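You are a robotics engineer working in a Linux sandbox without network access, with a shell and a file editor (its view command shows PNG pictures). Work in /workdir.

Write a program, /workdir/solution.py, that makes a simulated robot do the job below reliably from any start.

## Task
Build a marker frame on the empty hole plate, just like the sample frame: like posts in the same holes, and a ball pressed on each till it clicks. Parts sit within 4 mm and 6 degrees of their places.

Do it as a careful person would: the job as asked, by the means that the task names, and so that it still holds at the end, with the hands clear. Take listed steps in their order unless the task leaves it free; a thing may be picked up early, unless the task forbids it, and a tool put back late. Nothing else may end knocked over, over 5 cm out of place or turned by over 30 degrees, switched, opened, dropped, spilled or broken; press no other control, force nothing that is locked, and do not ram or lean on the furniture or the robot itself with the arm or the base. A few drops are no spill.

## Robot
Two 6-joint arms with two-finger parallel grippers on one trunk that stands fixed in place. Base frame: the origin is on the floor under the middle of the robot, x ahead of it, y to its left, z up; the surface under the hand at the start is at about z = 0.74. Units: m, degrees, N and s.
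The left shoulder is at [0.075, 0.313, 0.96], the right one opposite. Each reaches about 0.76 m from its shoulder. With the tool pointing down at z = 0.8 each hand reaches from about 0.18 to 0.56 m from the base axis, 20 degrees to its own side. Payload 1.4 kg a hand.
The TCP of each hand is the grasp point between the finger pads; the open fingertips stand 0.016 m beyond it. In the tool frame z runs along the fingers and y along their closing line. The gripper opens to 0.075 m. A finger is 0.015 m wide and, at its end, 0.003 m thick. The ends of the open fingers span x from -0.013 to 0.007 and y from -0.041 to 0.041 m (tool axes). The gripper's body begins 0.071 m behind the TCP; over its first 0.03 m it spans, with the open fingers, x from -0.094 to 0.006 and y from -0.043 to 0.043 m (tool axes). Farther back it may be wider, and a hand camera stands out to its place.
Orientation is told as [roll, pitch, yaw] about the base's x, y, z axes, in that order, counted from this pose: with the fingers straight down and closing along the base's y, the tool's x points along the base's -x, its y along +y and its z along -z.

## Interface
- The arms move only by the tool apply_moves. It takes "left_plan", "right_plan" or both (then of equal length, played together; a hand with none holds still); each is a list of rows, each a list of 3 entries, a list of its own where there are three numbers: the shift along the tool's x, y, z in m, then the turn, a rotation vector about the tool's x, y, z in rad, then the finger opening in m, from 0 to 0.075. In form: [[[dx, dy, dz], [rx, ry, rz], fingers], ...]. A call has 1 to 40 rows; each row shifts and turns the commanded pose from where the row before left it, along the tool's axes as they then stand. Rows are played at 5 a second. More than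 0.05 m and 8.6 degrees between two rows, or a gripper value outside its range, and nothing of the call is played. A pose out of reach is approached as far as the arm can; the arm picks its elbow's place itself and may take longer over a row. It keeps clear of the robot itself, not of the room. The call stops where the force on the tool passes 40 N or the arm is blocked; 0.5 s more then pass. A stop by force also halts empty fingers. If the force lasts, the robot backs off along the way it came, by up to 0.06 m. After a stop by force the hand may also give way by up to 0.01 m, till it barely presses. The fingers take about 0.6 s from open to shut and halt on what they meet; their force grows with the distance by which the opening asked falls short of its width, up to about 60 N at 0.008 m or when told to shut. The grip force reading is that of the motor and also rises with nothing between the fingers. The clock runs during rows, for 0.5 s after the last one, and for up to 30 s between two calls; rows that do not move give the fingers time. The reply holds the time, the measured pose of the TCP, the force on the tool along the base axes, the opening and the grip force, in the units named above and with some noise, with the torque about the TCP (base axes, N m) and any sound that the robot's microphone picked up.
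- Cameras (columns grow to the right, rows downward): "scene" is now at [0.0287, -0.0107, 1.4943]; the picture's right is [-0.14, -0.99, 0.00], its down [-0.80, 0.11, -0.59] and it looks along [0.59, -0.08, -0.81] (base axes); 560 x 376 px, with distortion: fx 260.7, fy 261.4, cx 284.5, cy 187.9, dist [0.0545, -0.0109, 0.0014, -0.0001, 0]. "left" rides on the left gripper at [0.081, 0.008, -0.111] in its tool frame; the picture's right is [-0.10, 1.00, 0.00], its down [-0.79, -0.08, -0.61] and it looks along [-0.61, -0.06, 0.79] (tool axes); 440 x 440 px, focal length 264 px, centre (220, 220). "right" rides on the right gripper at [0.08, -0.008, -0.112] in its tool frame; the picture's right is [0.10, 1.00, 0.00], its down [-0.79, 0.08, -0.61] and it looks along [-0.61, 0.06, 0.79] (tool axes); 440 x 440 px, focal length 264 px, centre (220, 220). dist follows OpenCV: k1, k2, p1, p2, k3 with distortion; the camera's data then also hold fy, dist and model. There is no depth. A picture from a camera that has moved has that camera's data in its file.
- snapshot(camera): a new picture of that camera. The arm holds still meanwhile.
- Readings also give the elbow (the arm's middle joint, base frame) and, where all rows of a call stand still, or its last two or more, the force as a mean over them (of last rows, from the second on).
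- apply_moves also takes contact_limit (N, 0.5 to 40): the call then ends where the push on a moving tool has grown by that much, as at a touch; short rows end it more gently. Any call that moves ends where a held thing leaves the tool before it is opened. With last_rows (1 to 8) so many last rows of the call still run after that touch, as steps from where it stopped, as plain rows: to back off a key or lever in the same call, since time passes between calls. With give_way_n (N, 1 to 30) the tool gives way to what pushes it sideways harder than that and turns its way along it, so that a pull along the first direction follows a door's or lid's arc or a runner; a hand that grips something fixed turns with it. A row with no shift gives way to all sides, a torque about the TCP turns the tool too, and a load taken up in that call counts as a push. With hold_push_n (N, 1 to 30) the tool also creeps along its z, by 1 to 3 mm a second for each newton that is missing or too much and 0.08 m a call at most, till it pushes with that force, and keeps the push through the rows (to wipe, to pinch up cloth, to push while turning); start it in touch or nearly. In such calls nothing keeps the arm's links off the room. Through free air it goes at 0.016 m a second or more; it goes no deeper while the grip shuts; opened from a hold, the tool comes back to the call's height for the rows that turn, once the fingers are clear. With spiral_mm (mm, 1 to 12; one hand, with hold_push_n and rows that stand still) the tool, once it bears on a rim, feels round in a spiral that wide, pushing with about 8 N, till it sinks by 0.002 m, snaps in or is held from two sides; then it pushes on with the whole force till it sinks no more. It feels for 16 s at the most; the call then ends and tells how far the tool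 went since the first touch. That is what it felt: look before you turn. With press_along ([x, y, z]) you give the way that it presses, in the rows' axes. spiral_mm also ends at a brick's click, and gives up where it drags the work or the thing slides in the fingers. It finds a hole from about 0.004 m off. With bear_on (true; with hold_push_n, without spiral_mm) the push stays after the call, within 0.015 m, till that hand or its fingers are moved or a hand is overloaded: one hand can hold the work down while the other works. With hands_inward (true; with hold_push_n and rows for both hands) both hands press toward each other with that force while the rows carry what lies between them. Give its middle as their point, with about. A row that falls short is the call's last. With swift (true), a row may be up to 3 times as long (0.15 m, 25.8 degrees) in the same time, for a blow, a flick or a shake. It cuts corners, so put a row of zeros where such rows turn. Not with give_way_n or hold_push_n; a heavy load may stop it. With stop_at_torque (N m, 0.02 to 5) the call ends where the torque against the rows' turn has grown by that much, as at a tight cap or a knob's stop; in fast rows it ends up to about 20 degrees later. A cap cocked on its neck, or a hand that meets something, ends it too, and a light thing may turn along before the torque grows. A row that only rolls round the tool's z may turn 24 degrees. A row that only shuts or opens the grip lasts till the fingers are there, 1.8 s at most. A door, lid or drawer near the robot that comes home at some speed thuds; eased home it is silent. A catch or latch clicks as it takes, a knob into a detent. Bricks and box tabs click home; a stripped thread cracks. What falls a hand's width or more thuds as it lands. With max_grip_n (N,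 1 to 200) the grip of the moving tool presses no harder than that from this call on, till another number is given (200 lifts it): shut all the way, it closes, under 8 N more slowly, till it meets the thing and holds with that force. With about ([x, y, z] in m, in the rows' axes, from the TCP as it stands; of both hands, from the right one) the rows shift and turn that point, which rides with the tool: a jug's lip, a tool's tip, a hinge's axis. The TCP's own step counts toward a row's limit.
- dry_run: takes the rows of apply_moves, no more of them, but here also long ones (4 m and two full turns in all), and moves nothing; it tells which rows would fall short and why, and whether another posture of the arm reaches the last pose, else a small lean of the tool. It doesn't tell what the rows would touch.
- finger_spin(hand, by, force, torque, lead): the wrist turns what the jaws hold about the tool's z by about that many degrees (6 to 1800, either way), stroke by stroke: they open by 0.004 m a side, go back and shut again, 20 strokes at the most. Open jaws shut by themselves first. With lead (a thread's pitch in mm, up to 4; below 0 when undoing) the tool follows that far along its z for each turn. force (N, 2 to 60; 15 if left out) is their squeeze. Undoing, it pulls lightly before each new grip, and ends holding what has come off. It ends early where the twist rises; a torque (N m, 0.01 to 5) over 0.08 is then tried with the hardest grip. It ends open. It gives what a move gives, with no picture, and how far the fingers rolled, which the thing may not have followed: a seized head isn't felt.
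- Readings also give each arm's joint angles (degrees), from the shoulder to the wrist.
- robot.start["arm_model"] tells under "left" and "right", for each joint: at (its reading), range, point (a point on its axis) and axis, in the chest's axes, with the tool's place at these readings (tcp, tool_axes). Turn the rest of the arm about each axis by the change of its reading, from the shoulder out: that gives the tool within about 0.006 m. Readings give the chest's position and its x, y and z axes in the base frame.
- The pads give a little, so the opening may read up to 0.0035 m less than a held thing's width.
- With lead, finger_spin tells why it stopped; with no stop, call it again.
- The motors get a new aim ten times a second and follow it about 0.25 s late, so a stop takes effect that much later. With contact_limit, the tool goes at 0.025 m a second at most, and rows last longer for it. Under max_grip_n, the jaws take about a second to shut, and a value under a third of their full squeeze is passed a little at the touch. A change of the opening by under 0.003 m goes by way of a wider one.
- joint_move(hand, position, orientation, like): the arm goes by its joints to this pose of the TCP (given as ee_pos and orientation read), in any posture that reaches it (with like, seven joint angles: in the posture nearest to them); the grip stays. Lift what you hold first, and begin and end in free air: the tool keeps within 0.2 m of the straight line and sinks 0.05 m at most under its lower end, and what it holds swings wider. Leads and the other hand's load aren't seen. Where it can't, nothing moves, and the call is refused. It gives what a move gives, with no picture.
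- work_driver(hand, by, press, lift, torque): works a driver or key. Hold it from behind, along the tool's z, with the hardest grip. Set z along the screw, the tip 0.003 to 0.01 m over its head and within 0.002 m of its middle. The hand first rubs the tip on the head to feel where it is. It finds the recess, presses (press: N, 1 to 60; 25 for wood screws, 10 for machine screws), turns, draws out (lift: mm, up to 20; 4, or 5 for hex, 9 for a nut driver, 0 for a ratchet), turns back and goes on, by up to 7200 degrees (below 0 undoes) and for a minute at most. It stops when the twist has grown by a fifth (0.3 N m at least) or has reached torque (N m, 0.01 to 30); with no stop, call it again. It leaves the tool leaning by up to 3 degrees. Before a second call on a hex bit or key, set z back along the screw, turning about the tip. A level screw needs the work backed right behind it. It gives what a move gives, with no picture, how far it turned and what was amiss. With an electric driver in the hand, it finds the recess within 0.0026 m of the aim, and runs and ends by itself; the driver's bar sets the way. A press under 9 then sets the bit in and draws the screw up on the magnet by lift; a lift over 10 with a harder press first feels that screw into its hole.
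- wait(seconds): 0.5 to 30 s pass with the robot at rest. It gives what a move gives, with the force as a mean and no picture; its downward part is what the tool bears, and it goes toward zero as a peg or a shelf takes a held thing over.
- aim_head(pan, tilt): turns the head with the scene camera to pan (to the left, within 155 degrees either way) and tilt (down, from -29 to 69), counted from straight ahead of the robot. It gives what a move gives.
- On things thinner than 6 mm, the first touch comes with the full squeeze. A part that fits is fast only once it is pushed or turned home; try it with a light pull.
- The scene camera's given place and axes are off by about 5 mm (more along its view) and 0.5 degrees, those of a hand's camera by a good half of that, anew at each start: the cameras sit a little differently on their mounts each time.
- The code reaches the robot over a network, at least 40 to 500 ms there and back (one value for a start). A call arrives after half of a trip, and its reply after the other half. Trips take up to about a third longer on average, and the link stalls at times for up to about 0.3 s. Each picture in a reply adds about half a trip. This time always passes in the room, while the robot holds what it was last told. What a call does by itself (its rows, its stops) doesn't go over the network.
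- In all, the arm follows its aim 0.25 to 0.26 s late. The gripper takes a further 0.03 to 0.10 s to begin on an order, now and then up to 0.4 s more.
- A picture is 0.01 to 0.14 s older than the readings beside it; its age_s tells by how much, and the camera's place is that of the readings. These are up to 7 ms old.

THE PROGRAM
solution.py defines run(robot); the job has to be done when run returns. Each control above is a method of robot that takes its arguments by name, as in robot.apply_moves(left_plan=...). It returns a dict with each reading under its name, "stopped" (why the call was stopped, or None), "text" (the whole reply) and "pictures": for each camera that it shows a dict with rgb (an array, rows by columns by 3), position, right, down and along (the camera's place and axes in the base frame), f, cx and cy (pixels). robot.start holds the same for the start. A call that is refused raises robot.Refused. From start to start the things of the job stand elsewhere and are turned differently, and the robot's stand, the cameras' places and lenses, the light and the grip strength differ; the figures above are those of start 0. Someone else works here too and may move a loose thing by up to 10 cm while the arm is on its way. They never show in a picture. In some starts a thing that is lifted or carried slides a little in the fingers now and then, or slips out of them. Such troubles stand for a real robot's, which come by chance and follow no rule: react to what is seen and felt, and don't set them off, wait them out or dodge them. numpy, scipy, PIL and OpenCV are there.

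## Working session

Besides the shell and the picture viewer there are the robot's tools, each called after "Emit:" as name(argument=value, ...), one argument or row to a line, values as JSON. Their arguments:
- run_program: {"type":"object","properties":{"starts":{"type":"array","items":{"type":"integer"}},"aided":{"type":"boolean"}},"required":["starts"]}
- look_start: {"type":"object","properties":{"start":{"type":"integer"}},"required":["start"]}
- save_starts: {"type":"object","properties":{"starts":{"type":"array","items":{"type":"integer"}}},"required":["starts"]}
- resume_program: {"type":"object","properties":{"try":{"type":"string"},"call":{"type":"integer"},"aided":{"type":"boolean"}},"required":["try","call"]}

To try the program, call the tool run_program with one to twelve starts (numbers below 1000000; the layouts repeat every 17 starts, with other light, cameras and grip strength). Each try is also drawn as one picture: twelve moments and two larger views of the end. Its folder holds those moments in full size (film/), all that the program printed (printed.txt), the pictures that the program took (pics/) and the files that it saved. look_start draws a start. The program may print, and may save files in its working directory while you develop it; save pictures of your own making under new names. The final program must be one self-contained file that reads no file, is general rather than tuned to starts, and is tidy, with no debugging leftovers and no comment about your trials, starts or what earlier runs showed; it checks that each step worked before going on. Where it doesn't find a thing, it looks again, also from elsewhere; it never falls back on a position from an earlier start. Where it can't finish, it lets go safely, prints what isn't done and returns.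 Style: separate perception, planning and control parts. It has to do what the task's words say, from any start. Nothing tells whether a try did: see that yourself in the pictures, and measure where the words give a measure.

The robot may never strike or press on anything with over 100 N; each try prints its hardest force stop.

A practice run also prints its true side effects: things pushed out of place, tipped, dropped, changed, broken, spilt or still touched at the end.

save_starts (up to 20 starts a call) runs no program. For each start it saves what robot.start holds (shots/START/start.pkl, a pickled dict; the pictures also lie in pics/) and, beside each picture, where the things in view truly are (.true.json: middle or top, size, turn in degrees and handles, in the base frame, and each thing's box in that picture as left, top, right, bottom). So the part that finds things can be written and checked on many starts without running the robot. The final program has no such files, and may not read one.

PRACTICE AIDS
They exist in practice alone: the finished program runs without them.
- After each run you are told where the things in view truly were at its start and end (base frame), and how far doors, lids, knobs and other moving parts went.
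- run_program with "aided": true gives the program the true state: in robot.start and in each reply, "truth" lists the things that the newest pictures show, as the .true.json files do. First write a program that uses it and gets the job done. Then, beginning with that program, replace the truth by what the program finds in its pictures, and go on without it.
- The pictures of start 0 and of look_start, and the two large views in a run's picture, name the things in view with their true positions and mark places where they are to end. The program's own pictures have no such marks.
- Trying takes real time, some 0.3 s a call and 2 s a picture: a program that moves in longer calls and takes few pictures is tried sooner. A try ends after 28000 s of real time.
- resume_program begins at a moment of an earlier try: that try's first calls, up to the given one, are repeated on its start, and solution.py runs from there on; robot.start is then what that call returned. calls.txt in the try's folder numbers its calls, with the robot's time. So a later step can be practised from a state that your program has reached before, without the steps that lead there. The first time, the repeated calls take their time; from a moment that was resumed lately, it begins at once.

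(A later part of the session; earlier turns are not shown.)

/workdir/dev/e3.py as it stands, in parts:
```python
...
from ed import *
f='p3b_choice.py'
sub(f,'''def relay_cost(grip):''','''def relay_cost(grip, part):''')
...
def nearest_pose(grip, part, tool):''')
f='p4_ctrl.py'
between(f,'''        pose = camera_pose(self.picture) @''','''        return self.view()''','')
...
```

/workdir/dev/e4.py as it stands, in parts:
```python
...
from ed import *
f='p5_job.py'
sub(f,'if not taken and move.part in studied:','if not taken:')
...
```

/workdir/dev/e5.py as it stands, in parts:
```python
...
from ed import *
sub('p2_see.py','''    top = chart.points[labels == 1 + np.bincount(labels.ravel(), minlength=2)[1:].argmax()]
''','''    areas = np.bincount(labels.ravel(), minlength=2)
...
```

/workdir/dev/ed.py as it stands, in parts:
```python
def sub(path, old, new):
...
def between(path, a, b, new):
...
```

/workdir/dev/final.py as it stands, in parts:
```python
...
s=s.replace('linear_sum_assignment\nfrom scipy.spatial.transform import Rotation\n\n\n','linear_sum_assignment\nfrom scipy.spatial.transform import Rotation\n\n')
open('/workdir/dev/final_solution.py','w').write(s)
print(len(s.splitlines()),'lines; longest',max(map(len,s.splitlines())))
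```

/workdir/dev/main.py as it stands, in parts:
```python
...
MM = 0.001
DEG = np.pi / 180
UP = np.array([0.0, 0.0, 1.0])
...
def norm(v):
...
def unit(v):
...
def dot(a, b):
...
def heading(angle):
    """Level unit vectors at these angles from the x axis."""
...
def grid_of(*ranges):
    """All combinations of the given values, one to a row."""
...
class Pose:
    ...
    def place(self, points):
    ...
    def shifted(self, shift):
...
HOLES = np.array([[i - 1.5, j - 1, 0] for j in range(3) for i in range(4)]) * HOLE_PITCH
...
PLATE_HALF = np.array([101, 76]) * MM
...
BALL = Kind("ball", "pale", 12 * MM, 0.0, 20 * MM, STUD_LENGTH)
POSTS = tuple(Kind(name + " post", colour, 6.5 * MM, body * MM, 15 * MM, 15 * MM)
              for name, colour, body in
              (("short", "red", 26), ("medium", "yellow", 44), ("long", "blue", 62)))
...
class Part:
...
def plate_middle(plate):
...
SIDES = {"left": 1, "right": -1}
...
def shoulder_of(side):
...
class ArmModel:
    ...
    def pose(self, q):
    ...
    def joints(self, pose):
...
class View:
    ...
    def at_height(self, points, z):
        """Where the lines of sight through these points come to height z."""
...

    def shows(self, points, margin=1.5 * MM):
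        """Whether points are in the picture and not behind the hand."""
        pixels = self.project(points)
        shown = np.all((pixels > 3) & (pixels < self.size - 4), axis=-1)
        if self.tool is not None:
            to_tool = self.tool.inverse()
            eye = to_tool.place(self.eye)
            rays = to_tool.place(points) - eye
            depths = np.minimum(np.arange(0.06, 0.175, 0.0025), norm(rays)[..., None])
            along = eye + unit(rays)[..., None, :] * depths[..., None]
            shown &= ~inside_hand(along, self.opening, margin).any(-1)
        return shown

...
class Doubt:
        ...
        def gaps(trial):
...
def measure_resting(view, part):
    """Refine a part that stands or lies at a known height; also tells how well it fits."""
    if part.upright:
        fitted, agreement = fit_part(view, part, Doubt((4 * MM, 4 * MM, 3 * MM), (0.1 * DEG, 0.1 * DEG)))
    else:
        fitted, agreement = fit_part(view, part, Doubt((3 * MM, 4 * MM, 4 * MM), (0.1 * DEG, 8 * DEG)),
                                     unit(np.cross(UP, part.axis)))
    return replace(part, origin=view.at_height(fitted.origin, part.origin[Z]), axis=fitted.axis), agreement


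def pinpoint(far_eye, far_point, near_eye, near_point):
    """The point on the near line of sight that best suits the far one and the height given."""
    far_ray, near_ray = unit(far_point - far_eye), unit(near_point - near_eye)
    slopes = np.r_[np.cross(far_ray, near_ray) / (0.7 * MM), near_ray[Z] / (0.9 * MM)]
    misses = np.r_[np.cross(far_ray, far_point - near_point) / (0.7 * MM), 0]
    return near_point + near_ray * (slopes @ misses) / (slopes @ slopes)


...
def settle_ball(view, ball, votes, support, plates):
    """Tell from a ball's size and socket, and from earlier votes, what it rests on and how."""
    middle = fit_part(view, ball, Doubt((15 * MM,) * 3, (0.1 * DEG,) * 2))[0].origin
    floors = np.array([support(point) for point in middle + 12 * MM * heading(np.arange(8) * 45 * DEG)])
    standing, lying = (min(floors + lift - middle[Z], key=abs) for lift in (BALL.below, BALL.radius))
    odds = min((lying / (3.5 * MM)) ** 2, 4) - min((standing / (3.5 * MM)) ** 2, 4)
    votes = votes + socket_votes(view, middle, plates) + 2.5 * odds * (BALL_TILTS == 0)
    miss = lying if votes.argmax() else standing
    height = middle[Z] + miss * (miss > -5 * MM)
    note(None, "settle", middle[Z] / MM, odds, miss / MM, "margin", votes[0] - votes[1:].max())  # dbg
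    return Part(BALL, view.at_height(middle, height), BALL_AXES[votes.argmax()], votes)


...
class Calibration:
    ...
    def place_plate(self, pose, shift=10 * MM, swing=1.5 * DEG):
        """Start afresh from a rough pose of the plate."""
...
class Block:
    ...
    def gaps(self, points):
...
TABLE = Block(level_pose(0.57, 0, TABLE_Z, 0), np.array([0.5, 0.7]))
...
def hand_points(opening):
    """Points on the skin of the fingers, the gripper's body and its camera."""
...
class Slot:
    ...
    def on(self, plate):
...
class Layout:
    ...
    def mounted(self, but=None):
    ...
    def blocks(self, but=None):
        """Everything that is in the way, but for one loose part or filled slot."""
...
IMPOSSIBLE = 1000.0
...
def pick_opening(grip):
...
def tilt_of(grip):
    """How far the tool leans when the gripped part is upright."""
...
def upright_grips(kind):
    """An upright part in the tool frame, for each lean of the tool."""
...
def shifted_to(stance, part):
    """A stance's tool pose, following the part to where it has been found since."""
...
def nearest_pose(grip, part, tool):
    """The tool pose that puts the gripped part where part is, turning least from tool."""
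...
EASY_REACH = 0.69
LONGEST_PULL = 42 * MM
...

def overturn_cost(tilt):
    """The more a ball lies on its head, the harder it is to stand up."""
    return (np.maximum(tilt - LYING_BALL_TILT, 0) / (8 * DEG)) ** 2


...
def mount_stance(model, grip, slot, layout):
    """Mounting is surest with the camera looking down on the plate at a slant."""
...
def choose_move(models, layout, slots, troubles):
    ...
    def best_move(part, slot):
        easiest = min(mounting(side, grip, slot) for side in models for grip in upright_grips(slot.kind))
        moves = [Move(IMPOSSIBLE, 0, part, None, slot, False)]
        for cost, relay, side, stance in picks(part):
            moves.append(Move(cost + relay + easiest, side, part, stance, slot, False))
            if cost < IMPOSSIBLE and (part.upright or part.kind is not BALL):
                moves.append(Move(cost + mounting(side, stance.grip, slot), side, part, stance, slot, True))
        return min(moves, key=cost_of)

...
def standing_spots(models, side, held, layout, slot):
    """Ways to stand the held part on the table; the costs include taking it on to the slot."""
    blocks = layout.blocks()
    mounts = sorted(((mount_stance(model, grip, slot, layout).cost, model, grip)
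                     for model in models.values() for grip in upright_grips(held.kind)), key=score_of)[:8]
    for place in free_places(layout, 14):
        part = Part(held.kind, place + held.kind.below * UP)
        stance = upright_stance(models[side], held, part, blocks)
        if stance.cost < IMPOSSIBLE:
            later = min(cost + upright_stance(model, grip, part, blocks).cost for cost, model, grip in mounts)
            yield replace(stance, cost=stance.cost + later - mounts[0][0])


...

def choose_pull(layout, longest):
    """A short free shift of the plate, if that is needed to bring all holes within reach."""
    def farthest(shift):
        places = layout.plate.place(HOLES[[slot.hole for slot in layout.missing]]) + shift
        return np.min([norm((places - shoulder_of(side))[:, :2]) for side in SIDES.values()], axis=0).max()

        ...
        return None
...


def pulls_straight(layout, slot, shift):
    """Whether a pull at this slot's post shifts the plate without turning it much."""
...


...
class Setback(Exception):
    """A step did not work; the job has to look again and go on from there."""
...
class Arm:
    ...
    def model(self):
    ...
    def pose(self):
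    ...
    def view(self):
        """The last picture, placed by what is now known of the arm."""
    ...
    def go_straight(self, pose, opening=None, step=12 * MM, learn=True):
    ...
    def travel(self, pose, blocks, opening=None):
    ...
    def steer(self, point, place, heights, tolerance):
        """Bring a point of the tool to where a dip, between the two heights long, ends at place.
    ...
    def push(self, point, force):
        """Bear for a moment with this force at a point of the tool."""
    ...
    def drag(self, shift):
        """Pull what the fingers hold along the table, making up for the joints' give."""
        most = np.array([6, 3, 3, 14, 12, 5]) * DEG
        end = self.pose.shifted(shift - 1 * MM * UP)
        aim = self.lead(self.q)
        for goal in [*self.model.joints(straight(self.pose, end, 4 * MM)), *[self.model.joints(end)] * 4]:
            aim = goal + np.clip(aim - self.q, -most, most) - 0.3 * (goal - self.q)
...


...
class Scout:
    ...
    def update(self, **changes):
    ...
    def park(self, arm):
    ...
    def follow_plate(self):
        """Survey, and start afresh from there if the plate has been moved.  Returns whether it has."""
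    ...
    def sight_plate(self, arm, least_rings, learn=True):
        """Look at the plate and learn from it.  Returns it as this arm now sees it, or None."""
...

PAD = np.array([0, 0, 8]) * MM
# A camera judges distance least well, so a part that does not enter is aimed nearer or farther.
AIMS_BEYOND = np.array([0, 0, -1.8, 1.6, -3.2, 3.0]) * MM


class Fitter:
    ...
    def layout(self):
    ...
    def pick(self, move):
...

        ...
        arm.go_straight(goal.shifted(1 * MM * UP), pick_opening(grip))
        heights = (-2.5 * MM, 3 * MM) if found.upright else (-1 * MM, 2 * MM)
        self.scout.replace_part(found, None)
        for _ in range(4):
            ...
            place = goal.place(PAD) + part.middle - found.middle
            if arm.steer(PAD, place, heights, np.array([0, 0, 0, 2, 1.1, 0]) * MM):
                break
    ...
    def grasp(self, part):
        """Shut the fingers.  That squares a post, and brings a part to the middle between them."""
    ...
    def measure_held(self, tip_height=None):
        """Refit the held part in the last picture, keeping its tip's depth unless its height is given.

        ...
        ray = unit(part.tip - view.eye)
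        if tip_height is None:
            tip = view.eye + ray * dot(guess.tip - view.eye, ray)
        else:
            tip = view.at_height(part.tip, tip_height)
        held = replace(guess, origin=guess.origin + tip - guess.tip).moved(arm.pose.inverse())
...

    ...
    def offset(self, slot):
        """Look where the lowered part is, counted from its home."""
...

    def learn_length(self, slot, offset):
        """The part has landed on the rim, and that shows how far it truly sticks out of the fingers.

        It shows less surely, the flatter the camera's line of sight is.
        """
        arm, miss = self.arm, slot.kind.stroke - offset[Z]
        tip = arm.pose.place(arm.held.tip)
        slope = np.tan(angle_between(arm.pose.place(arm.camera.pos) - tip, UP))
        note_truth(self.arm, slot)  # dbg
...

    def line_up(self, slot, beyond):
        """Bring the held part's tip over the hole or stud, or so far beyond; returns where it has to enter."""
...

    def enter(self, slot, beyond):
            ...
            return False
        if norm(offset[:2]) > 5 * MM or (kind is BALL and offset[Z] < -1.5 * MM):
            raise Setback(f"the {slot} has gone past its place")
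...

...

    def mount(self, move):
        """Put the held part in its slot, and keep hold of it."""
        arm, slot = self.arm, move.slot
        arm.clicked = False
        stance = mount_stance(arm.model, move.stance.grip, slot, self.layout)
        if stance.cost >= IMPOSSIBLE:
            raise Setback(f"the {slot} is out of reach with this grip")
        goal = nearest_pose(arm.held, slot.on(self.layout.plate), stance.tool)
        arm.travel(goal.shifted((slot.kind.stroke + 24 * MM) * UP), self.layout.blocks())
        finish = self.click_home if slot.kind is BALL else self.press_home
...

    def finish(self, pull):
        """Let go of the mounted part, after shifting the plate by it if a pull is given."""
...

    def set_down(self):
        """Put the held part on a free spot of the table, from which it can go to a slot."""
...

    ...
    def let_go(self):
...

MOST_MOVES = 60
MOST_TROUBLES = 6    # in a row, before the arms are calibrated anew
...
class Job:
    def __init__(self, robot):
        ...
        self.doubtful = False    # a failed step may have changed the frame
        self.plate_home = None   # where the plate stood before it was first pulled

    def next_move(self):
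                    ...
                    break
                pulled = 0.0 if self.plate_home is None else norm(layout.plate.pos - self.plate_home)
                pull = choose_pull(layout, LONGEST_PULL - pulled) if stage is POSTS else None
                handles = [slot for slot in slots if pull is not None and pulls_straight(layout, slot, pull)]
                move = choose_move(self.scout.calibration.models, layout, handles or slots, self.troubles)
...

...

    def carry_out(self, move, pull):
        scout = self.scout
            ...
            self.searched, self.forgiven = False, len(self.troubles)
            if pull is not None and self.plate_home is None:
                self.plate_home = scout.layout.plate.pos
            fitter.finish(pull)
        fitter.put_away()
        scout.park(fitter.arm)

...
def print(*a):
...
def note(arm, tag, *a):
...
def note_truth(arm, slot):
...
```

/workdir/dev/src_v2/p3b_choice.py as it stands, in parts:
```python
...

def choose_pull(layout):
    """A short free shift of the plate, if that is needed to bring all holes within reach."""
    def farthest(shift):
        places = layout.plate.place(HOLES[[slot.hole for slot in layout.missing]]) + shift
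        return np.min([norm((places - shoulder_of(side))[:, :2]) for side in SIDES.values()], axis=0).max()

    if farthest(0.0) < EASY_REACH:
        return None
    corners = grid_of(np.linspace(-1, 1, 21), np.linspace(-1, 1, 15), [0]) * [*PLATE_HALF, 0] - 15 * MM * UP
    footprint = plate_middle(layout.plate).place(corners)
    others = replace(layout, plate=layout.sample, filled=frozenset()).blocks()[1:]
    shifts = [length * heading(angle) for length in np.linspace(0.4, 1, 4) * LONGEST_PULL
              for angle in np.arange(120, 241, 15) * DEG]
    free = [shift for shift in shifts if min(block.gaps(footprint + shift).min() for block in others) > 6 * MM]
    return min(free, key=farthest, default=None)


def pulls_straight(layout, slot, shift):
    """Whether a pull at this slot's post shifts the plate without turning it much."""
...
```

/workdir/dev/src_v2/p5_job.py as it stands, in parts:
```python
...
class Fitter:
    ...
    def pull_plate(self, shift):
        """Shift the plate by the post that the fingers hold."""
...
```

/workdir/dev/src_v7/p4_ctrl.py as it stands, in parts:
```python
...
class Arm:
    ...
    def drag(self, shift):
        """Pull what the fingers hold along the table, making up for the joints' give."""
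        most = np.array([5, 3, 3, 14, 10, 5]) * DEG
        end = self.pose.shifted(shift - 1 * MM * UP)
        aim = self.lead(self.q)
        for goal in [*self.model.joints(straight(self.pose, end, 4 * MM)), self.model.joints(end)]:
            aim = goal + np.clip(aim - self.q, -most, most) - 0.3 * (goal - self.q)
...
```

```bash
cd /workdir; cat > /tmp/fix.py <<'EOF'
import sys; sys.path.insert(0,'/workdir/dev')
from ed import *
# A: grazing lines of sight
sub('p2_see.py','''    def shows(self, points, margin=1.5 * MM):''','''    def toward_height(self, point, z, flat=0.06):
        """The same for one point; but a line of sight that falls by only about flat tells less, and moves it less."""
        ray = unit(point - self.eye)
        return point + ray * (z - point[Z]) * ray[Z] / (ray[Z] ** 2 + flat ** 2)

    def shows(self, points, margin=1.5 * MM):''')
sub('p2_see.py','origin=view.at_height(fitted.origin, part.origin[Z])','origin=view.toward_height(fitted.origin, part.origin[Z])')
sub('p2_see.py','Part(BALL, view.at_height(middle, height),','Part(BALL, view.toward_height(middle, height),')
sub('p2_see.py','''"""The point on the near line of sight that best suits the far one and the height given."""''','''"""The point on the near line of sight that best suits the far one and the far point's height."""''')
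sub('p2_see.py','far_point - near_point) / (0.7 * MM), 0]','far_point - near_point) / (0.7 * MM), (far_point - near_point)[Z] / (0.9 * MM)]')
sub('p5_job.py','tip = view.at_height(part.tip, tip_height)','tip = view.toward_height(tip, tip_height, 0.22)')
sub('p5_job.py','''        if tip_height is None:
            tip = view.eye + ray * dot(guess.tip - view.eye, ray)
        else:
''','''        tip = view.eye + ray * dot(guess.tip - view.eye, ray)
        if tip_height is not None:
''')
between('p5_job.py','    def learn_length(self','    def line_up(self','''    def learn_length(self, slot, offset):
        """The part has landed on the rim, and that shows how far it truly sticks out of the fingers."""
        miss = slot.kind.stroke - offset[Z]
        note_truth(self.arm, slot)  # dbg
        if abs(miss) < 8 * MM:
            self.measure_held(self.arm.pose.place(self.arm.held.tip)[Z] + miss)

''')
# C
sub('p5_job.py','''        if norm(offset[:2]) > 5 * MM or (kind''','''        aside = min(norm(offset[:2]), norm((arm.pose.place(tip) - mouth)[:2]))
        if aside > 5 * MM or (kind''')
# D
sub('p3b_choice.py','''def overturn_cost(tilt):''','''def table_grips(kind):
    """The grips for which there is room when the part stands on the table."""
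    return [grip for grip in upright_grips(kind)
            if np.min((hand_points(pick_opening(grip)) - grip.tip) @ grip.axis) > TABLE.room / 7]


def overturn_cost(tilt):''')
sub('p3b_choice.py','for side in models for grip in upright_grips(slot.kind))','for side in models for grip in table_grips(slot.kind))')
sub('p3b_choice.py','for model in models.values() for grip in upright_grips(held.kind))','for model in models.values() for grip in table_grips(held.kind))')
# pull
sub('p4_ctrl.py','*[self.model.joints(end)] * 4]:','self.model.joints(end)]:')
sub('p4_ctrl.py','most = np.array([6, 3, 3, 14, 12, 5]) * DEG','most = np.array([5, 3, 3, 14, 10, 5]) * DEG')
between('p3b_choice.py','def choose_pull(','def pulls_straight(','''def choose_pull(layout):
    """A short free shift of the plate, if that is needed to bring all holes within reach."""
    def distances(shift):
        places = layout.plate.place(HOLES[[slot.hole for slot in layout.missing]]) + shift
        return np.array([norm((places - shoulder_of(side))[:, :2]) for side in SIDES.values()])

    if distances(0.0).min(0).max() < EASY_REACH:
        return None
    corners = grid_of(np.linspace(-1, 1, 21), np.linspace(-1, 1, 15), [0]) * [*PLATE_HALF, 0] - 15 * MM * UP
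    footprint = plate_middle(layout.plate).place(corners)
    others = replace(layout, plate=layout.sample, filled=frozenset()).blocks()[1:]
    shifts = [length * heading(angle) for length in np.linspace(0.6, 1, 3) * LONGEST_PULL
              for angle in np.arange(120, 241, 15) * DEG]
    free = [shift for shift in shifts if min(block.gaps(footprint + shift).min() for block in others) > 6 * MM]
    return min(free, key=lambda shift: distances(shift).mean(0).max(), default=None)


''')
between('p5_job.py','    def finish(self, pull):','    def set_down(self):','''    def take_hold(self, move):
        """Grip the post again that this move has mounted."""
        arm = self.arm
        stance = self.reach(move)
        arm.travel(stance.tool.shifted(40 * MM * UP), self.layout.blocks(), pick_opening(stance.grip))
        plate = self.scout.sight_plate(arm, 3)
        if plate is None:
            raise Setback("the plate is not where it was")
        goal = shifted_to(stance, move.slot.on(plate))
        arm.go_straight(goal.shifted(1 * MM * UP))
        arm.steer(PAD, goal.place(PAD), UPRIGHT_HEIGHTS, GRIP_TOLERANCE)
        self.grasp(move.slot.on(plate))

    def pull(self, shift):
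        """Shift the plate by the mounted post in the fingers, and let go."""
        arm, scout = self.arm, self.scout
        tip, arm.held = arm.held.tip, None
        arm.drag(shift)
        scout.calibration.place_plate(self.layout.plate.shifted(shift), 5 * MM, 5 * DEG)
        scout.update(plate=scout.calibration.plate)
        arm.push(tip, -4 * UP)
        self.let_go()

''')
sub('p5_job.py','''    def mount(self, move):
        """Put the held part in its slot, and keep hold of it."""
        arm, slot = self.arm, move.slot
        arm.clicked = False
        stance = mount_stance(arm.model, move.stance.grip, slot, self.layout)
        if stance.cost >= IMPOSSIBLE:
            raise Setback(f"the {slot} is out of reach with this grip")
        goal = nearest_pose(arm.held, slot.on(self.layout.plate), stance.tool)
''','''    def reach(self, move):
        """The stance at the move's slot."""
        stance = mount_stance(self.arm.model, move.stance.grip, move.slot, self.layout)
        if stance.cost >= IMPOSSIBLE:
            raise Setback(f"the {move.slot} is out of reach with this grip")
        return stance

    def mount(self, move):
        """Put the held part in its slot, and keep hold of it."""
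        arm, slot = self.arm, move.slot
        arm.clicked = False
        goal = nearest_pose(arm.held, slot.on(self.layout.plate), self.reach(move).tool)
''')
sub('p5_job.py','''PAD = np.array([0, 0, 8]) * MM
''','''PAD = np.array([0, 0, 8]) * MM
# How high the pads may be over their place before they shut, and how far each joint may leave them off it.
UPRIGHT_HEIGHTS, LYING_HEIGHTS = (-2.5 * MM, 3 * MM), (-1 * MM, 2 * MM)
GRIP_TOLERANCE = np.array([0, 0, 0, 2, 1.1, 0]) * MM
''')
sub('p5_job.py','''        heights = (-2.5 * MM, 3 * MM) if found.upright else (-1 * MM, 2 * MM)
''','')
sub('p5_job.py','arm.steer(PAD, place, heights, np.array([0, 0, 0, 2, 1.1, 0]) * MM)','arm.steer(PAD, place, UPRIGHT_HEIGHTS if found.upright else LYING_HEIGHTS, GRIP_TOLERANCE)')
sub('p5_job.py','''        self.plate_home = None   # where the plate stood before it was first pulled
''','''        self.pulled = False      # the plate has been pulled nearer
''')
sub('p5_job.py','''                pulled = 0.0 if self.plate_home is None else norm(layout.plate.pos - self.plate_home)
                pull = choose_pull(layout, LONGEST_PULL - pulled) if stage is POSTS else None
''','''                pull = choose_pull(layout) if stage is POSTS and not self.pulled else None
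''')
sub('p5_job.py','''            if pull is not None and self.plate_home is None:
                self.plate_home = scout.layout.plate.pos
            fitter.finish(pull)
''','''            if pull is None:
                fitter.let_go()
            else:
                self.pull_plate(fitter, move, pull)
''')
sub('p5_job.py','''    def carry_out(self, move, pull):''','''    def pull_plate(self, fitter, move, shift):
        """Pull the plate nearer by the post just mounted.

        Fingers and joints give way, so further pulls make up for what the first falls short.
        """
        scout, way = self.scout, unit(shift)
        goal, length, self.pulled = scout.layout.plate.pos + shift, norm(shift), True
        for earlier in range(3):
            if earlier:
                fitter.take_hold(move)
            fitter.pull(length * way)
            expected = scout.layout.plate.pos
            scout.park(fitter.arm)
            scout.follow_plate()
            left, short = (np.array([goal, expected]) - scout.layout.plate.pos) @ way
            note(None, "PULLED", length / MM, left / MM, short / MM)  # dbg
            if not 8 * MM < left < LONGEST_PULL + 3 * MM:
                return
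            length = left + np.clip(0.7 * short, 0, 12 * MM)

    def carry_out(self, move, pull):''')
sub('p5_job.py','MOST_MOVES = 60','MOST_MOVES = 50')
EOF
python3 /tmp/fix.py && bash dev/build.sh && cp dev/stub_main.py solution.py && python3 dev/final.py && python3 dev/undef.py | grep -v "unused local"; cd dev; python3 -c "
from main import *
from builtins import print
for k in (*POSTS,BALL): print(k.name, [round(tilt_of(g)/DEG) for g in table_grips(k)][-4:])
"; grep -n "let_go" ../src/*.py
```

```text
2672 lines; longest 118
short post [55, 57, 59, 61]
medium post [55, 57, 59, 61]
long post [55, 57, 59, 61]
ball [45, 48, 51, 53]
../src/p5_job.py:493:        self.let_go()
../src/p5_job.py:520:                self.let_go()
../src/p5_job.py:522:    def let_go(self):
../src/p5_job.py:536:            self.let_go()
../src/p5_job.py:632:                fitter.let_go()
```

```bash
cd /workdir; sed -n 20,26p runs/040_start684/calls.txt | cut -c1-600; ls runs/040_start684/pics | head -6; cat dev/stub_main.py; cat dev/final.py
```

```text
20 27.3 s snapshot
21 29.6 s apply_moves
22 29.6 s snapshot
23 32.2 s apply_moves
24 33.0 s joint_move
25 33.0 s snapshot
26 40.4 s apply_moves
000_left.json
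000_left.png
000_right.json
000_right.png
000_scene.json
000_scene.png
import sys,shutil,importlib.util; sys.path.insert(0,'/workdir/dev')
import wrap
def run(robot):
    shutil.copy('/workdir/dev/main.py','main_used.py')
    import main
    R=main.REC[0]=wrap.Rec(robot); main.OUT[0]=open('notes.txt','w')
    try: main.run(R)
    finally: R.save()
import glob,re
s=''.join(open(f).read() for f in sorted(glob.glob('/workdir/src/p*.py'),key=lambda f:f.encode()))
s=''.join(l for l in s.splitlines(True) if not l.rstrip().endswith('# dbg'))
s=re.sub(r'\n+(# ={20,}\n# .*\n# ={20,})',r'\n\n\n\1',s)
s=s.replace('linear_sum_assignment\nfrom scipy.spatial.transform import Rotation\n\n\n','linear_sum_assignment\nfrom scipy.spatial.transform import Rotation\n\n')
open('/workdir/dev/final_solution.py','w').write(s)
print(len(s.splitlines()),'lines; longest',max(map(len,s.splitlines())))
```

```bash
cd /workdir; cp dev/final_solution.py solution.py; cp solution.py dev/final_041.py; grep -nE "note\(|dbg|truth|open\(" solution.py; python3 -c "import solution; print('ok')"
```

```text
ok
```

Emit:
run_program(
  starts=[1003,1004,1005,1006,1007,1008,1009,1010,1011,1012,1013,1014],
)

```text
start 1003: the program ran to its end; ended at 700 s after 385 calls; force stops 0; side effects: none; picture: runs/041_start1003/film.png
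truly, at the start (base frame, m): hole plate middle [0.501, 0.048, 0.75], turned -36.0 degrees; short post middle [0.348, 0.238, 0.765], turned -143.0 degrees; short post middle [0.47, 0.349, 0.765], turned -22.0 degrees; medium post middle [0.473, 0.251, 0.779], turned -87.0 degrees; medium post middle [0.521, 0.295, 0.779], turned -87.0 degrees; long post middle [0.525, 0.211, 0.788], turned -87.0 degrees; long post middle [0.523, 0.253, 0.788], turned -87.0 degrees; marker ball middle [0.408, -0.104, 0.756], turned 20.0 degrees; marker ball middle [0.518, -0.107, 0.756], turned -175.0 degrees; marker ball middle [0.636, -0.2, 0.756], turned 129.0 degrees; marker ball middle [0.409, -0.27, 0.756], turned -151.0 degrees; marker ball middle [0.532, -0.297, 0.756], turned -126.0 degrees; marker ball middle [0.431, -0.174, 0.756], turned -30.0 degrees; post holder middle [0.498, 0.252, 0.75], turned -87.0 degrees
truly, at the end (base frame, m): hole plate middle [0.501, 0.048, 0.75], turned -36.0 degrees; short post middle [0.417, 0.053, 0.77], turned -169.0 degrees; short post middle [0.538, -0.036, 0.77], turned -70.0 degrees; medium post middle [0.597, 0.045, 0.779], turned -104.0 degrees; medium post middle [0.487, 0.063, 0.779], turned -117.0 degrees; long post middle [0.475, 0.133, 0.788], turned -66.0 degrees; long post middle [0.556, 0.075, 0.788], turned -65.0 degrees; marker ball middle [0.556, 0.075, 0.838], turned 45.0 degrees; marker ball middle [0.417, 0.053, 0.802], turned 154.0 degrees; marker ball middle [0.475, 0.133, 0.838], turned 165.0 degrees; marker ball middle [0.538, -0.036, 0.802], turned -128.0 degrees; marker ball middle [0.487, 0.063, 0.82], turned -85.0 degrees; marker ball middle [0.597, 0.045, 0.82], turned 4.0 degrees; post holder middle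 [0.498, 0.252, 0.75], turned -87.0 degrees; ball holder middle [0.525, -0.19, 0.748], turned -90.0 degrees
The frame is complete.

start 1004: the program ran to its end; ended at 931 s after 466 calls; force stops 1, the hardest at 40 N; side effects: none; picture: runs/041_start1004/film.png
truly, at the start (base frame, m): hole plate middle [0.435, -0.064, 0.75], turned 37.0 degrees; short post middle [0.339, 0.226, 0.765], turned -83.0 degrees; short post middle [0.695, 0.077, 0.765], turned 48.0 degrees; medium post middle [0.499, 0.182, 0.779], turned -79.0 degrees; medium post middle [0.54, 0.232, 0.779], turned -79.0 degrees; long post middle [0.555, 0.15, 0.788], turned -79.0 degrees; long post middle [0.548, 0.191, 0.788], turned -79.0 degrees; marker ball middle [0.409, -0.234, 0.756], turned 143.0 degrees; marker ball middle [0.614, 0.007, 0.756], turned 144.0 degrees; marker ball middle [0.427, -0.373, 0.756], turned 178.0 degrees; marker ball middle [0.483, -0.352, 0.768], turned 137.0 degrees; marker ball middle [0.52, -0.195, 0.755], turned 61.0 degrees; ball holder middle [0.509, -0.293, 0.748], turned -96.0 degrees; post holder middle [0.523, 0.186, 0.75], turned -79.0 degrees
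truly, at the end (base frame, m): hole plate middle [0.435, -0.064, 0.75], turned 37.0 degrees; short post middle [0.406, -0.144, 0.77], turned -101.0 degrees; short post middle [0.526, -0.054, 0.77], turned 27.0 degrees; medium post middle [0.466, 0.026, 0.779], turned -104.0 degrees; medium post middle [0.416, -0.074, 0.779], turned -134.0 degrees; long post middle [0.426, -0.004, 0.788], turned -102.0 degrees; long post middle [0.346, -0.064, 0.788], turned -98.0 degrees; marker ball middle [0.346, -0.064, 0.838], turned 173.0 degrees; marker ball middle [0.526, -0.054, 0.802], turned 138.0 degrees; marker ball middle [0.407, -0.143, 0.802], turned -72.0 degrees; marker ball middle [0.416, -0.074, 0.82], turned -134.0 degrees; marker ball middle [0.466, 0.026, 0.82], turned -176.0 degrees; marker ball middle [0.427, -0.003, 0.838], turned 17.0 degrees; ball holder middle [0.509, -0.293, 0.748], turned -96.0 degrees; post holder middle [0.522, 0.187, 0.75], turned -79.0 degrees
the ball is not where it was
the left arm was stopped: stopped in row 9 (left hand): the force on the tool passed its limit at 40 N (the readings are from after the stop); the commanded pose is now the measured one
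The frame is complete.

start 1005: the program ran to its end; ended at 812 s after 394 calls; force stops 0; side effects: none; picture: runs/041_start1005/film.png
truly, at the start (base frame, m): hole plate middle [0.395, 0.0, 0.75], turned 173.0 degrees; short post middle [0.57, 0.095, 0.765], turned -63.0 degrees; short post middle [0.389, 0.15, 0.765], turned -135.0 degrees; medium post middle [0.404, 0.254, 0.779], turned -65.0 degrees; medium post middle [0.432, 0.313, 0.779], turned -65.0 degrees; long post middle [0.467, 0.237, 0.788], turned -65.0 degrees; long post middle [0.449, 0.275, 0.788], turned -65.0 degrees; marker ball middle [0.618, -0.139, 0.756], turned -52.0 degrees; marker ball middle [0.446, -0.214, 0.756], turned 100.0 degrees; marker ball middle [0.509, -0.316, 0.756], turned 146.0 degrees; marker ball middle [0.49, 0.125, 0.756], turned -116.0 degrees; marker ball middle [0.627, 0.025, 0.756], turned 179.0 degrees; ball holder middle [0.525, -0.19, 0.748], turned -90.0 degrees; post holder middle [0.427, 0.264, 0.75], turned -65.0 degrees
truly, at the end (base frame, m): hole plate middle [0.395, 0.0, 0.75], turned 173.0 degrees; short post middle [0.322, 0.055, 0.77], turned -105.0 degrees; short post middle [0.471, 0.036, 0.77], turned -140.0 degrees; medium post middle [0.415, -0.007, 0.779], turned -113.0 degrees; medium post middle [0.31, -0.044, 0.779], turned -172.0 degrees; long post middle [0.359, -0.051, 0.788], turned -90.0 degrees; long post middle [0.459, -0.063, 0.788], turned -102.0 degrees; marker ball middle [0.459, -0.063, 0.838], turned -40.0 degrees; marker ball middle [0.415, -0.007, 0.82], turned 123.0 degrees; marker ball middle [0.359, -0.05, 0.838], turned -178.0 degrees; marker ball middle [0.31, -0.044, 0.82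], turned -141.0 degrees; marker ball middle [0.471, 0.036, 0.802], turned 160.0 degrees; marker ball middle [0.322, 0.055, 0.802], turned 138.0 degrees; post holder middle [0.426, 0.264, 0.75], turned -65.0 degrees; ball holder middle [0.525, -0.19, 0.748], turned -90.0 degrees
the ball is not where it was
The frame is complete.

start 1006: the program ran to its end; ended at 1002 s after 514 calls; force stops 0; side effects: none; picture: runs/041_start1006/film.png
truly, at the start (base frame, m): hole plate middle [0.406, -0.125, 0.75], turned -14.0 degrees; short post middle [0.559, -0.111, 0.765], turned -168.0 degrees; short post middle [0.573, 0.086, 0.765], turned 152.0 degrees; medium post middle [0.406, 0.101, 0.779], turned -98.0 degrees; medium post middle [0.461, 0.136, 0.779], turned -98.0 degrees; long post middle [0.449, 0.052, 0.788], turned -98.0 degrees; long post middle [0.455, 0.094, 0.788], turned -98.0 degrees; marker ball middle [0.636, -0.067, 0.756], turned 159.0 degrees; marker ball middle [0.454, -0.274, 0.756], turned 67.0 degrees; marker ball middle [0.433, -0.402, 0.756], turned 163.0 degrees; marker ball middle [0.603, -0.013, 0.756], turned 148.0 degrees; marker ball middle [0.666, -0.185, 0.751], turned -1.0 degrees; ball holder middle [0.579, -0.33, 0.748], turned -80.0 degrees; post holder middle [0.431, 0.098, 0.75], turned -98.0 degrees
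truly, at the end (base frame, m): hole plate middle [0.406, -0.125, 0.75], turned -14.0 degrees; short post middle [0.472, -0.188, 0.77], turned -169.0 degrees; short post middle [0.326, -0.153, 0.77], turned 115.0 degrees; medium post middle [0.496, -0.091, 0.779], turned -99.0 degrees; medium post middle [0.387, -0.116, 0.779], turned -116.0 degrees; long post middle [0.35, -0.056, 0.788], turned -87.0 degrees; long post middle [0.447, -0.079, 0.788], turned -87.0 degrees; marker ball middle [0.387, -0.116, 0.82], turned 153.0 degrees; marker ball middle [0.496, -0.091, 0.82], turned 139.0 degrees; marker ball middle [0.35, -0.056, 0.838], turned 37.0 degrees; marker ball middle [0.326, -0.153, 0.802], turned -146.0 degrees; marker ball middle [0.447, -0.079, 0.838], turned 135.0 degrees; marker ball middle [0.472, -0.188, 0.802], turned -60.0 degrees; ball holder middle [0.579, -0.33, 0.748], turned -80.0 degrees; post holder middle [0.43, 0.098, 0.75], turned -98.0 degrees
the ball is not where it was
the right arm was stopped: stopped in row 32 (right hand): the held thing left the tool; the commanded pose is now the measured one
The frame is complete.

start 1007: the program ran to its end; ended at 1080 s after 626 calls; force stops 0; side effects: none; picture: runs/041_start1007/film.png
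truly, at the start (base frame, m): hole plate middle [0.658, 0.059, 0.75], turned 95.0 degrees; short post middle [0.577, 0.273, 0.765], turned 83.0 degrees; short post middle [0.539, 0.286, 0.765], turned 159.0 degrees; medium post middle [0.425, 0.262, 0.779], turned -77.0 degrees; medium post middle [0.464, 0.314, 0.779], turned -77.0 degrees; long post middle [0.483, 0.232, 0.788], turned -77.0 degrees; long post middle [0.474, 0.273, 0.788], turned -77.0 degrees; marker ball middle [0.459, -0.132, 0.768], turned 74.0 degrees; marker ball middle [0.583, -0.235, 0.756], turned -31.0 degrees; marker ball middle [0.465, -0.004, 0.756], turned 177.0 degrees; marker ball middle [0.686, -0.18, 0.756], turned 92.0 degrees; marker ball middle [0.482, -0.224, 0.756], turned -28.0 degrees; marker ball middle [0.512, -0.267, 0.756], turned 97.0 degrees; post holder middle [0.449, 0.267, 0.75], turned -77.0 degrees
truly, at the end (base frame, m): hole plate middle [0.621, 0.068, 0.75], turned 86.0 degrees; short post middle [0.662, -0.006, 0.77], turned 58.0 degrees; short post middle [0.672, 0.144, 0.77], turned 149.0 degrees; medium post middle [0.615, 0.047, 0.779], turned -104.0 degrees; medium post middle [0.572, 0.15, 0.779], turned -25.0 degrees; long post middle [0.569, 0.1, 0.788], turned -92.0 degrees; long post middle [0.563, 0.0, 0.788], turned -75.0 degrees; marker ball middle [0.569, 0.1, 0.838], turned 69.0 degrees; marker ball middle [0.662, -0.006, 0.802], turned -16.0 degrees; marker ball middle [0.572, 0.15, 0.82], turned -158.0 degrees; marker ball middle [0.563, 0.0, 0.838], turned 108.0 degrees; marker ball middle [0.672, 0.143, 0.802], turned 0.0 degrees; marker ball middle [0.615, 0.047, 0.82], turned 85.0 degrees; post holder middle [0.448, 0.273, 0.75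], turned -77.0 degrees; ball holder middle [0.503, -0.121, 0.748], turned -85.0 degrees
the right arm finds no way
The frame is complete.

start 1008: the program ran to its end; ended at 781 s after 441 calls; force stops 0; side effects: none; picture: runs/041_start1008/film.png
truly, at the start (base frame, m): hole plate middle [0.531, 0.088, 0.75], turned -85.0 degrees; short post middle [0.657, 0.112, 0.765], turned 112.0 degrees; short post middle [0.489, 0.421, 0.765], turned 137.0 degrees; medium post middle [0.437, 0.329, 0.779], turned -108.0 degrees; medium post middle [0.498, 0.354, 0.779], turned -108.0 degrees; long post middle [0.472, 0.274, 0.788], turned -108.0 degrees; long post middle [0.485, 0.314, 0.788], turned -108.0 degrees; marker ball middle [0.429, -0.232, 0.768], turned -157.0 degrees; marker ball middle [0.614, -0.2, 0.756], turned -98.0 degrees; marker ball middle [0.491, -0.281, 0.756], turned 158.0 degrees; marker ball middle [0.416, 0.091, 0.756], turned 83.0 degrees; marker ball middle [0.405, -0.035, 0.751], turned -79.0 degrees; marker ball middle [0.629, -0.154, 0.756], turned -169.0 degrees; ball holder middle [0.434, -0.17, 0.748], turned -82.0 degrees; post holder middle [0.461, 0.321, 0.75], turned -108.0 degrees
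truly, at the end (base frame, m): hole plate middle [0.531, 0.088, 0.75], turned -85.0 degrees; short post middle [0.492, 0.005, 0.77], turned 101.0 degrees; medium post middle [0.533, 0.109, 0.779], turned -131.0 degrees; medium post middle [0.591, 0.014, 0.779], turned -74.0 degrees; long post middle [0.587, 0.064, 0.788], turned -131.0 degrees; long post middle [0.579, 0.163, 0.788], turned -25.0 degrees; marker ball middle [0.492, 0.005, 0.802], turned -139.0 degrees; marker ball middle [0.479, 0.155, 0.802], turned -81.0 degrees; marker ball middle [0.591, 0.014, 0.82], turned -165.0 degrees; marker ball middle [0.579, 0.163, 0.838], turned 105.0 degrees; marker ball middle [0.533, 0.109, 0.82], turned 39.0 degrees; marker ball middle [0.587, 0.064, 0.838], turned -127.0 degrees; post holder middle [0.461, 0.322, 0.75], turned -108.0 degrees; ball holder middle [0.434, -0.17, 0.748], turned -82.0 degrees
the ball has moved
The frame is complete.

start 1009: the program ran to its end; ended at 765 s after 394 calls; force stops 0; side effects: none; picture: runs/041_start1009/film.png
truly, at the start (base frame, m): hole plate middle [0.555, 0.048, 0.75], turned -95.0 degrees; short post middle [0.62, 0.238, 0.765], turned 6.0 degrees; short post middle [0.408, 0.008, 0.765], turned 49.0 degrees; medium post middle [0.472, 0.288, 0.779], turned -74.0 degrees; medium post middle [0.508, 0.342, 0.779], turned -74.0 degrees; long post middle [0.532, 0.261, 0.788], turned -74.0 degrees; long post middle [0.52, 0.301, 0.788], turned -74.0 degrees; marker ball middle [0.43, 0.166, 0.756], turned 20.0 degrees; marker ball middle [0.487, -0.288, 0.756], turned 118.0 degrees; marker ball middle [0.401, 0.066, 0.756], turned -26.0 degrees; marker ball middle [0.538,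 -0.133, 0.768], turned 93.0 degrees; marker ball middle [0.622, -0.127, 0.756], turned -178.0 degrees; ball holder middle [0.525, -0.19, 0.748], turned -90.0 degrees; post holder middle [0.496, 0.294, 0.75], turned -74.0 degrees
truly, at the end (base frame, m): hole plate middle [0.555, 0.048, 0.75], turned -95.0 degrees; short post middle [0.502, -0.027, 0.77], turned -24.0 degrees; short post middle [0.515, 0.122, 0.77], turned 67.0 degrees; medium post middle [0.561, 0.068, 0.779], turned -97.0 degrees; medium post middle [0.602, -0.036, 0.779], turned -86.0 degrees; long post middle [0.615, 0.114, 0.788], turned -92.0 degrees; long post middle [0.606, 0.014, 0.788], turned -80.0 degrees; marker ball middle [0.561, 0.068, 0.82], turned 15.0 degrees; marker ball middle [0.602, -0.036, 0.82], turned 153.0 degrees; marker ball middle [0.502, -0.027, 0.802], turned 56.0 degrees; marker ball middle [0.515, 0.122, 0.802], turned -14.0 degrees; marker ball middle [0.615, 0.114, 0.838], turned 116.0 degrees; marker ball middle [0.606, 0.014, 0.838], turned -166.0 degrees; post holder middle [0.496, 0.294, 0.75], turned -74.0 degrees; ball holder middle [0.525, -0.19, 0.748], turned -90.0 degrees
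The frame is complete.

start 1010: the program ran to its end; ended at 2728 s after 1148 calls; force stops 0; side effects: none; picture: runs/041_start1010/film.png
truly, at the start (base frame, m): hole plate middle [0.431, 0.03, 0.75], turned -178.0 degrees; short post middle [0.405, 0.277, 0.765], turned 18.0 degrees; short post middle [0.448, 0.299, 0.765], turned -92.0 degrees; medium post middle [0.524, 0.222, 0.779], turned -115.0 degrees; medium post middle [0.587, 0.24, 0.779], turned -115.0 degrees; long post middle [0.552, 0.163, 0.788], turned -115.0 degrees; long post middle [0.569, 0.202, 0.788], turned -115.0 degrees; marker ball middle [0.487, -0.056, 0.752], turned 81.0 degrees; marker ball middle [0.525, -0.106, 0.756], turned 104.0 degrees; marker ball middle [0.586, -0.145, 0.756], turned 75.0 degrees; marker ball middle [0.618, -0.288, 0.756], turned 50.0 degrees; marker ball middle [0.636, -0.232, 0.756], turned -62.0 degrees; marker ball middle [0.346, -0.119, 0.756], turned -1.0 degrees; ball holder middle [0.419, -0.14, 0.748], turned -81.0 degrees
truly, at the end (base frame, m): hole plate middle [0.431, 0.03, 0.75], turned -178.0 degrees; short post middle [0.5, 0.079, 0.77], turned -6.0 degrees; short post middle [0.35, 0.073, 0.77], turned -87.0 degrees; medium post middle [0.354, -0.027, 0.779], turned -103.0 degrees; medium post middle [0.452, 0.027, 0.779], turned -138.0 degrees; long post middle [0.504, -0.021, 0.788], turned -161.0 degrees; long post middle [0.403, -0.025, 0.788], turned 120.0 degrees; marker ball middle [0.487, -0.056, 0.752], turned 81.0 degrees; marker ball middle [0.354, -0.027, 0.82], turned 121.0 degrees; marker ball middle [0.404, -0.025, 0.838], turned 93.0 degrees; marker ball middle [0.452, 0.027, 0.82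], turned 80.0 degrees; marker ball middle [0.504, -0.021, 0.838], turned -39.0 degrees; marker ball middle [0.35, 0.073, 0.802], turned 32.0 degrees; ball holder middle [0.419, -0.14, 0.748], turned -81.0 degrees; post holder middle [0.546, 0.212, 0.75], turned -114.0 degrees
the ball is not where it was
the ball is not where it was
the ball is not where it was
the ball is not where it was
the ball is not where it was
the ball is not where it was
the ball is not where it was
the ball is not where it was
the ball is not where it was
the ball is not where it was
the ball is not where it was
something is in the way of the right hand
the ball is not where it was
the ball is not where it was
the ball is not where it was
the ball is not where it was
the ball is not where it was
the ball is not where it was
the ball is not where it was
the ball is not where it was
the ball is not where it was
the ball is not where it was
the ball is not where it was
the ball is not where it was
the ball is not where it was
the ball is not where it was
the ball is not where it was
Not done: ball at A1.

start 1011: the program ran to its end; ended at 771 s after 416 calls; force stops 0; side effects: none; picture: runs/041_start1011/film.png
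truly, at the start (base frame, m): hole plate middle [0.546, -0.042, 0.75], turned -91.0 degrees; short post middle [0.44, 0.317, 0.765], turned -148.0 degrees; short post middle [0.402, 0.329, 0.765], turned 112.0 degrees; medium post middle [0.474, 0.198, 0.779], turned -122.0 degrees; medium post middle [0.539, 0.207, 0.779], turned -122.0 degrees; long post middle [0.494, 0.135, 0.788], turned -122.0 degrees; long post middle [0.517, 0.171, 0.788], turned -122.0 degrees; marker ball middle [0.419, -0.054, 0.756], turned -118.0 degrees; marker ball middle [0.435, -0.255, 0.756], turned -164.0 degrees; marker ball middle [0.626, -0.274, 0.756], turned 155.0 degrees; marker ball middle [0.447, -0.19, 0.756], turned -54.0 degrees; marker ball middle [0.521, -0.249, 0.768], turned -68.0 degrees; ball holder middle [0.535, -0.263, 0.748], turned -92.0 degrees; post holder middle [0.495, 0.184, 0.75], turned -122.0 degrees
truly, at the end (base frame, m): hole plate middle [0.546, -0.042, 0.75], turned -91.0 degrees; short post middle [0.501, 0.03, 0.77], turned 175.0 degrees; short post middle [0.498, -0.12, 0.77], turned 64.0 degrees; medium post middle [0.599, -0.122, 0.779], turned -145.0 degrees; medium post middle [0.55, -0.021, 0.779], turned -139.0 degrees; long post middle [0.599, -0.072, 0.788], turned -146.0 degrees; long post middle [0.601, 0.028, 0.788], turned -152.0 degrees; marker ball middle [0.501, 0.03, 0.802], turned -111.0 degrees; marker ball middle [0.498, -0.12, 0.802], turned -146.0 degrees; marker ball middle [0.599, -0.122, 0.82], turned 178.0 degrees; marker ball middle [0.599, -0.072, 0.838], turned -70.0 degrees; marker ball middle [0.601, 0.028, 0.838], turned -29.0 degrees; marker ball middle [0.55, -0.021, 0.82], turned -44.0 degrees; ball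 holder middle [0.535, -0.263, 0.748], turned -92.0 degrees; post holder middle [0.495, 0.184, 0.75], turned -122.0 degrees
The frame is complete.

start 1012: the program ran to its end; ended at 915 s after 458 calls; force stops 0; side effects: none; picture: runs/041_start1012/film.png
truly, at the start (base frame, m): hole plate middle [0.459, 0.076, 0.75], turned 0.0 degrees; short post middle [0.657, 0.291, 0.765], turned -54.0 degrees; short post middle [0.689, 0.188, 0.765], turned 109.0 degrees; medium post middle [0.515, 0.251, 0.779], turned -85.0 degrees; medium post middle [0.561, 0.297, 0.779], turned -85.0 degrees; long post middle [0.568, 0.213, 0.788], turned -85.0 degrees; long post middle [0.564, 0.255, 0.788], turned -85.0 degrees; marker ball middle [0.438, -0.306, 0.756], turned 91.0 degrees; marker ball middle [0.44, -0.18, 0.756], turned -43.0 degrees; marker ball middle [0.558, -0.314, 0.756], turned 87.0 degrees; marker ball middle [0.56, -0.212, 0.751], turned 119.0 degrees; marker ball middle [0.644, 0.007, 0.756], turned 95.0 degrees; marker ball middle [0.413, -0.038, 0.756], turned -121.0 degrees; post holder middle [0.539, 0.253, 0.75], turned -85.0 degrees; ball holder middle [0.513, -0.161, 0.748], turned -114.0 degrees
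truly, at the end (base frame, m): hole plate middle [0.459, 0.076, 0.75], turned 0.0 degrees; short post middle [0.538, 0.03, 0.77], turned -88.0 degrees; short post middle [0.388, 0.03, 0.77], turned 73.0 degrees; medium post middle [0.438, 0.08, 0.779], turned -108.0 degrees; medium post middle [0.538, 0.13, 0.779], turned -56.0 degrees; long post middle [0.488, 0.129, 0.788], turned -97.0 degrees; long post middle [0.388, 0.13, 0.788], turned -74.0 degrees; marker ball middle [0.538, 0.03, 0.802], turned 127.0 degrees; marker ball middle [0.388, 0.03, 0.802], turned 23.0 degrees; marker ball middle [0.388, 0.13, 0.838], turned 141.0 degrees; marker ball middle [0.438, 0.08, 0.82], turned -159.0 degrees; marker ball middle [0.488, 0.129, 0.838], turned 107.0 degrees; marker ball middle [0.538, 0.13, 0.82], turned -96.0 degrees; post holder middle [0.539, 0.253, 0.75], turned -85.0 degrees; ball holder middle [0.513, -0.161, 0.748], turned -114.0 degrees
The frame is complete.

start 1013: the program ran to its end; ended at 740 s after 423 calls; force stops 0; side effects: none; picture: runs/041_start1013/film.png
truly, at the start (base frame, m): hole plate middle [0.485, 0.077, 0.75], turned 93.0 degrees; short post middle [0.555, 0.412, 0.765], turned -41.0 degrees; short post middle [0.591, 0.25, 0.765], turned -140.0 degrees; medium post middle [0.428, 0.311, 0.779], turned -121.0 degrees; medium post middle [0.493, 0.321, 0.779], turned -121.0 degrees; long post middle [0.449, 0.249, 0.788], turned -121.0 degrees; long post middle [0.471, 0.285, 0.788], turned -121.0 degrees; marker ball middle [0.499, -0.127, 0.768], turned 91.0 degrees; marker ball middle [0.623, -0.119, 0.756], turned -11.0 degrees; marker ball middle [0.606, 0.0, 0.756], turned 112.0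 degrees; marker ball middle [0.42, -0.167, 0.756], turned 131.0 degrees; marker ball middle [0.651, -0.205, 0.751], turned -143.0 degrees; ball holder middle [0.514, -0.137, 0.748], turned -82.0 degrees; post holder middle [0.45, 0.298, 0.75], turned -121.0 degrees
truly, at the end (base frame, m): hole plate middle [0.485, 0.077, 0.75], turned 93.0 degrees; short post middle [0.527, 0.159, 0.77], turned -64.0 degrees; short post middle [0.534, 0.008, 0.77], turned 166.0 degrees; medium post middle [0.482, 0.056, 0.779], turned -139.0 degrees; medium post middle [0.427, 0.154, 0.779], turned -176.0 degrees; long post middle [0.434, 0.004, 0.788], turned -152.0 degrees; long post middle [0.43, 0.104, 0.788], turned 179.0 degrees; marker ball middle [0.482, 0.056, 0.82], turned 108.0 degrees; marker ball middle [0.43, 0.104, 0.838], turned 19.0 degrees; marker ball middle [0.434, 0.004, 0.838], turned 7.0 degrees; marker ball middle [0.427, 0.154, 0.82], turned 160.0 degrees; marker ball middle [0.527, 0.159, 0.802], turned 167.0 degrees; marker ball middle [0.534, 0.008, 0.802], turned -34.0 degrees; post holder middle [0.449, 0.298, 0.75], turned -121.0 degrees; ball holder middle [0.514, -0.137, 0.748], turned -82.0 degrees
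the ball is not where it was
The frame is complete.

start 1014: the program ran to its end; ended at 702 s after 404 calls; force stops 0; side effects: none; picture: runs/041_start1014/film.png
truly, at the start (base frame, m): hole plate middle [0.555, 0.087, 0.75], turned -83.0 degrees; short post middle [0.386, 0.403, 0.765], turned 104.0 degrees; short post middle [0.416, -0.012, 0.765], turned 74.0 degrees; medium post middle [0.387, 0.29, 0.779], turned -65.0 degrees; medium post middle [0.414, 0.349, 0.779], turned -65.0 degrees; long post middle [0.45, 0.273, 0.788], turned -65.0 degrees; long post middle [0.432, 0.311, 0.788], turned -65.0 degrees; marker ball middle [0.601, -0.063, 0.756], turned 12.0 degrees; marker ball middle [0.412, 0.187, 0.756], turned -174.0 degrees; marker ball middle [0.523, -0.055, 0.756], turned -64.0 degrees; marker ball middle [0.443, -0.125, 0.756], turned -105.0 degrees; marker ball middle [0.634, -0.116, 0.756], turned -9.0 degrees; marker ball middle [0.413, -0.179, 0.756], turned -128.0 degrees; post holder middle [0.409, 0.3, 0.75], turned -65.0 degrees; ball holder middle [0.525, -0.14, 0.748], turned -90.0 degrees
truly, at the end (base frame, m): hole plate middle [0.555, 0.087, 0.75], turned -83.0 degrees; short post middle [0.5, 0.152, 0.77], turned 67.0 degrees; short post middle [0.519, 0.003, 0.77], turned 69.0 degrees; medium post middle [0.556, 0.109, 0.779], turned -84.0 degrees; medium post middle [0.619, 0.016, 0.779], turned -77.0 degrees; long post middle [0.599, 0.165, 0.788], turned -72.0 degrees; long post middle [0.612, 0.065, 0.788], turned -77.0 degrees; marker ball middle [0.519, 0.003, 0.802], turned 23.0 degrees; marker ball middle [0.5, 0.152, 0.802], turned -174.0 degrees; marker ball middle [0.556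, 0.109, 0.82], turned -98.0 degrees; marker ball middle [0.599, 0.165, 0.838], turned -70.0 degrees; marker ball middle [0.619, 0.016, 0.82], turned -4.0 degrees; marker ball middle [0.612, 0.065, 0.838], turned -104.0 degrees; post holder middle [0.41, 0.301, 0.75], turned -66.0 degrees; ball holder middle [0.525, -0.14, 0.748], turned -90.0 degrees
The frame is complete.
```

```bash
cd /workdir; ls runs | grep 041; cmp solution.py dev/final_041.py && echo same; ls runs | awk -F'start' '{print $2%17, $0}' | grep '^7 '; ls runs/041_start1010/pics | wc -l
```

```text
041_start1003
041_start1004
041_start1005
041_start1006
041_start1007
041_start1008
041_start1009
041_start1010
041_start1011
041_start1012
041_start1013
041_start1014
same
7 019_start24
7 021_start24
7 025_start24
7 025_start41
7 027_start75
7 028_start109
7 038_start602
7 041_start1010
782
```

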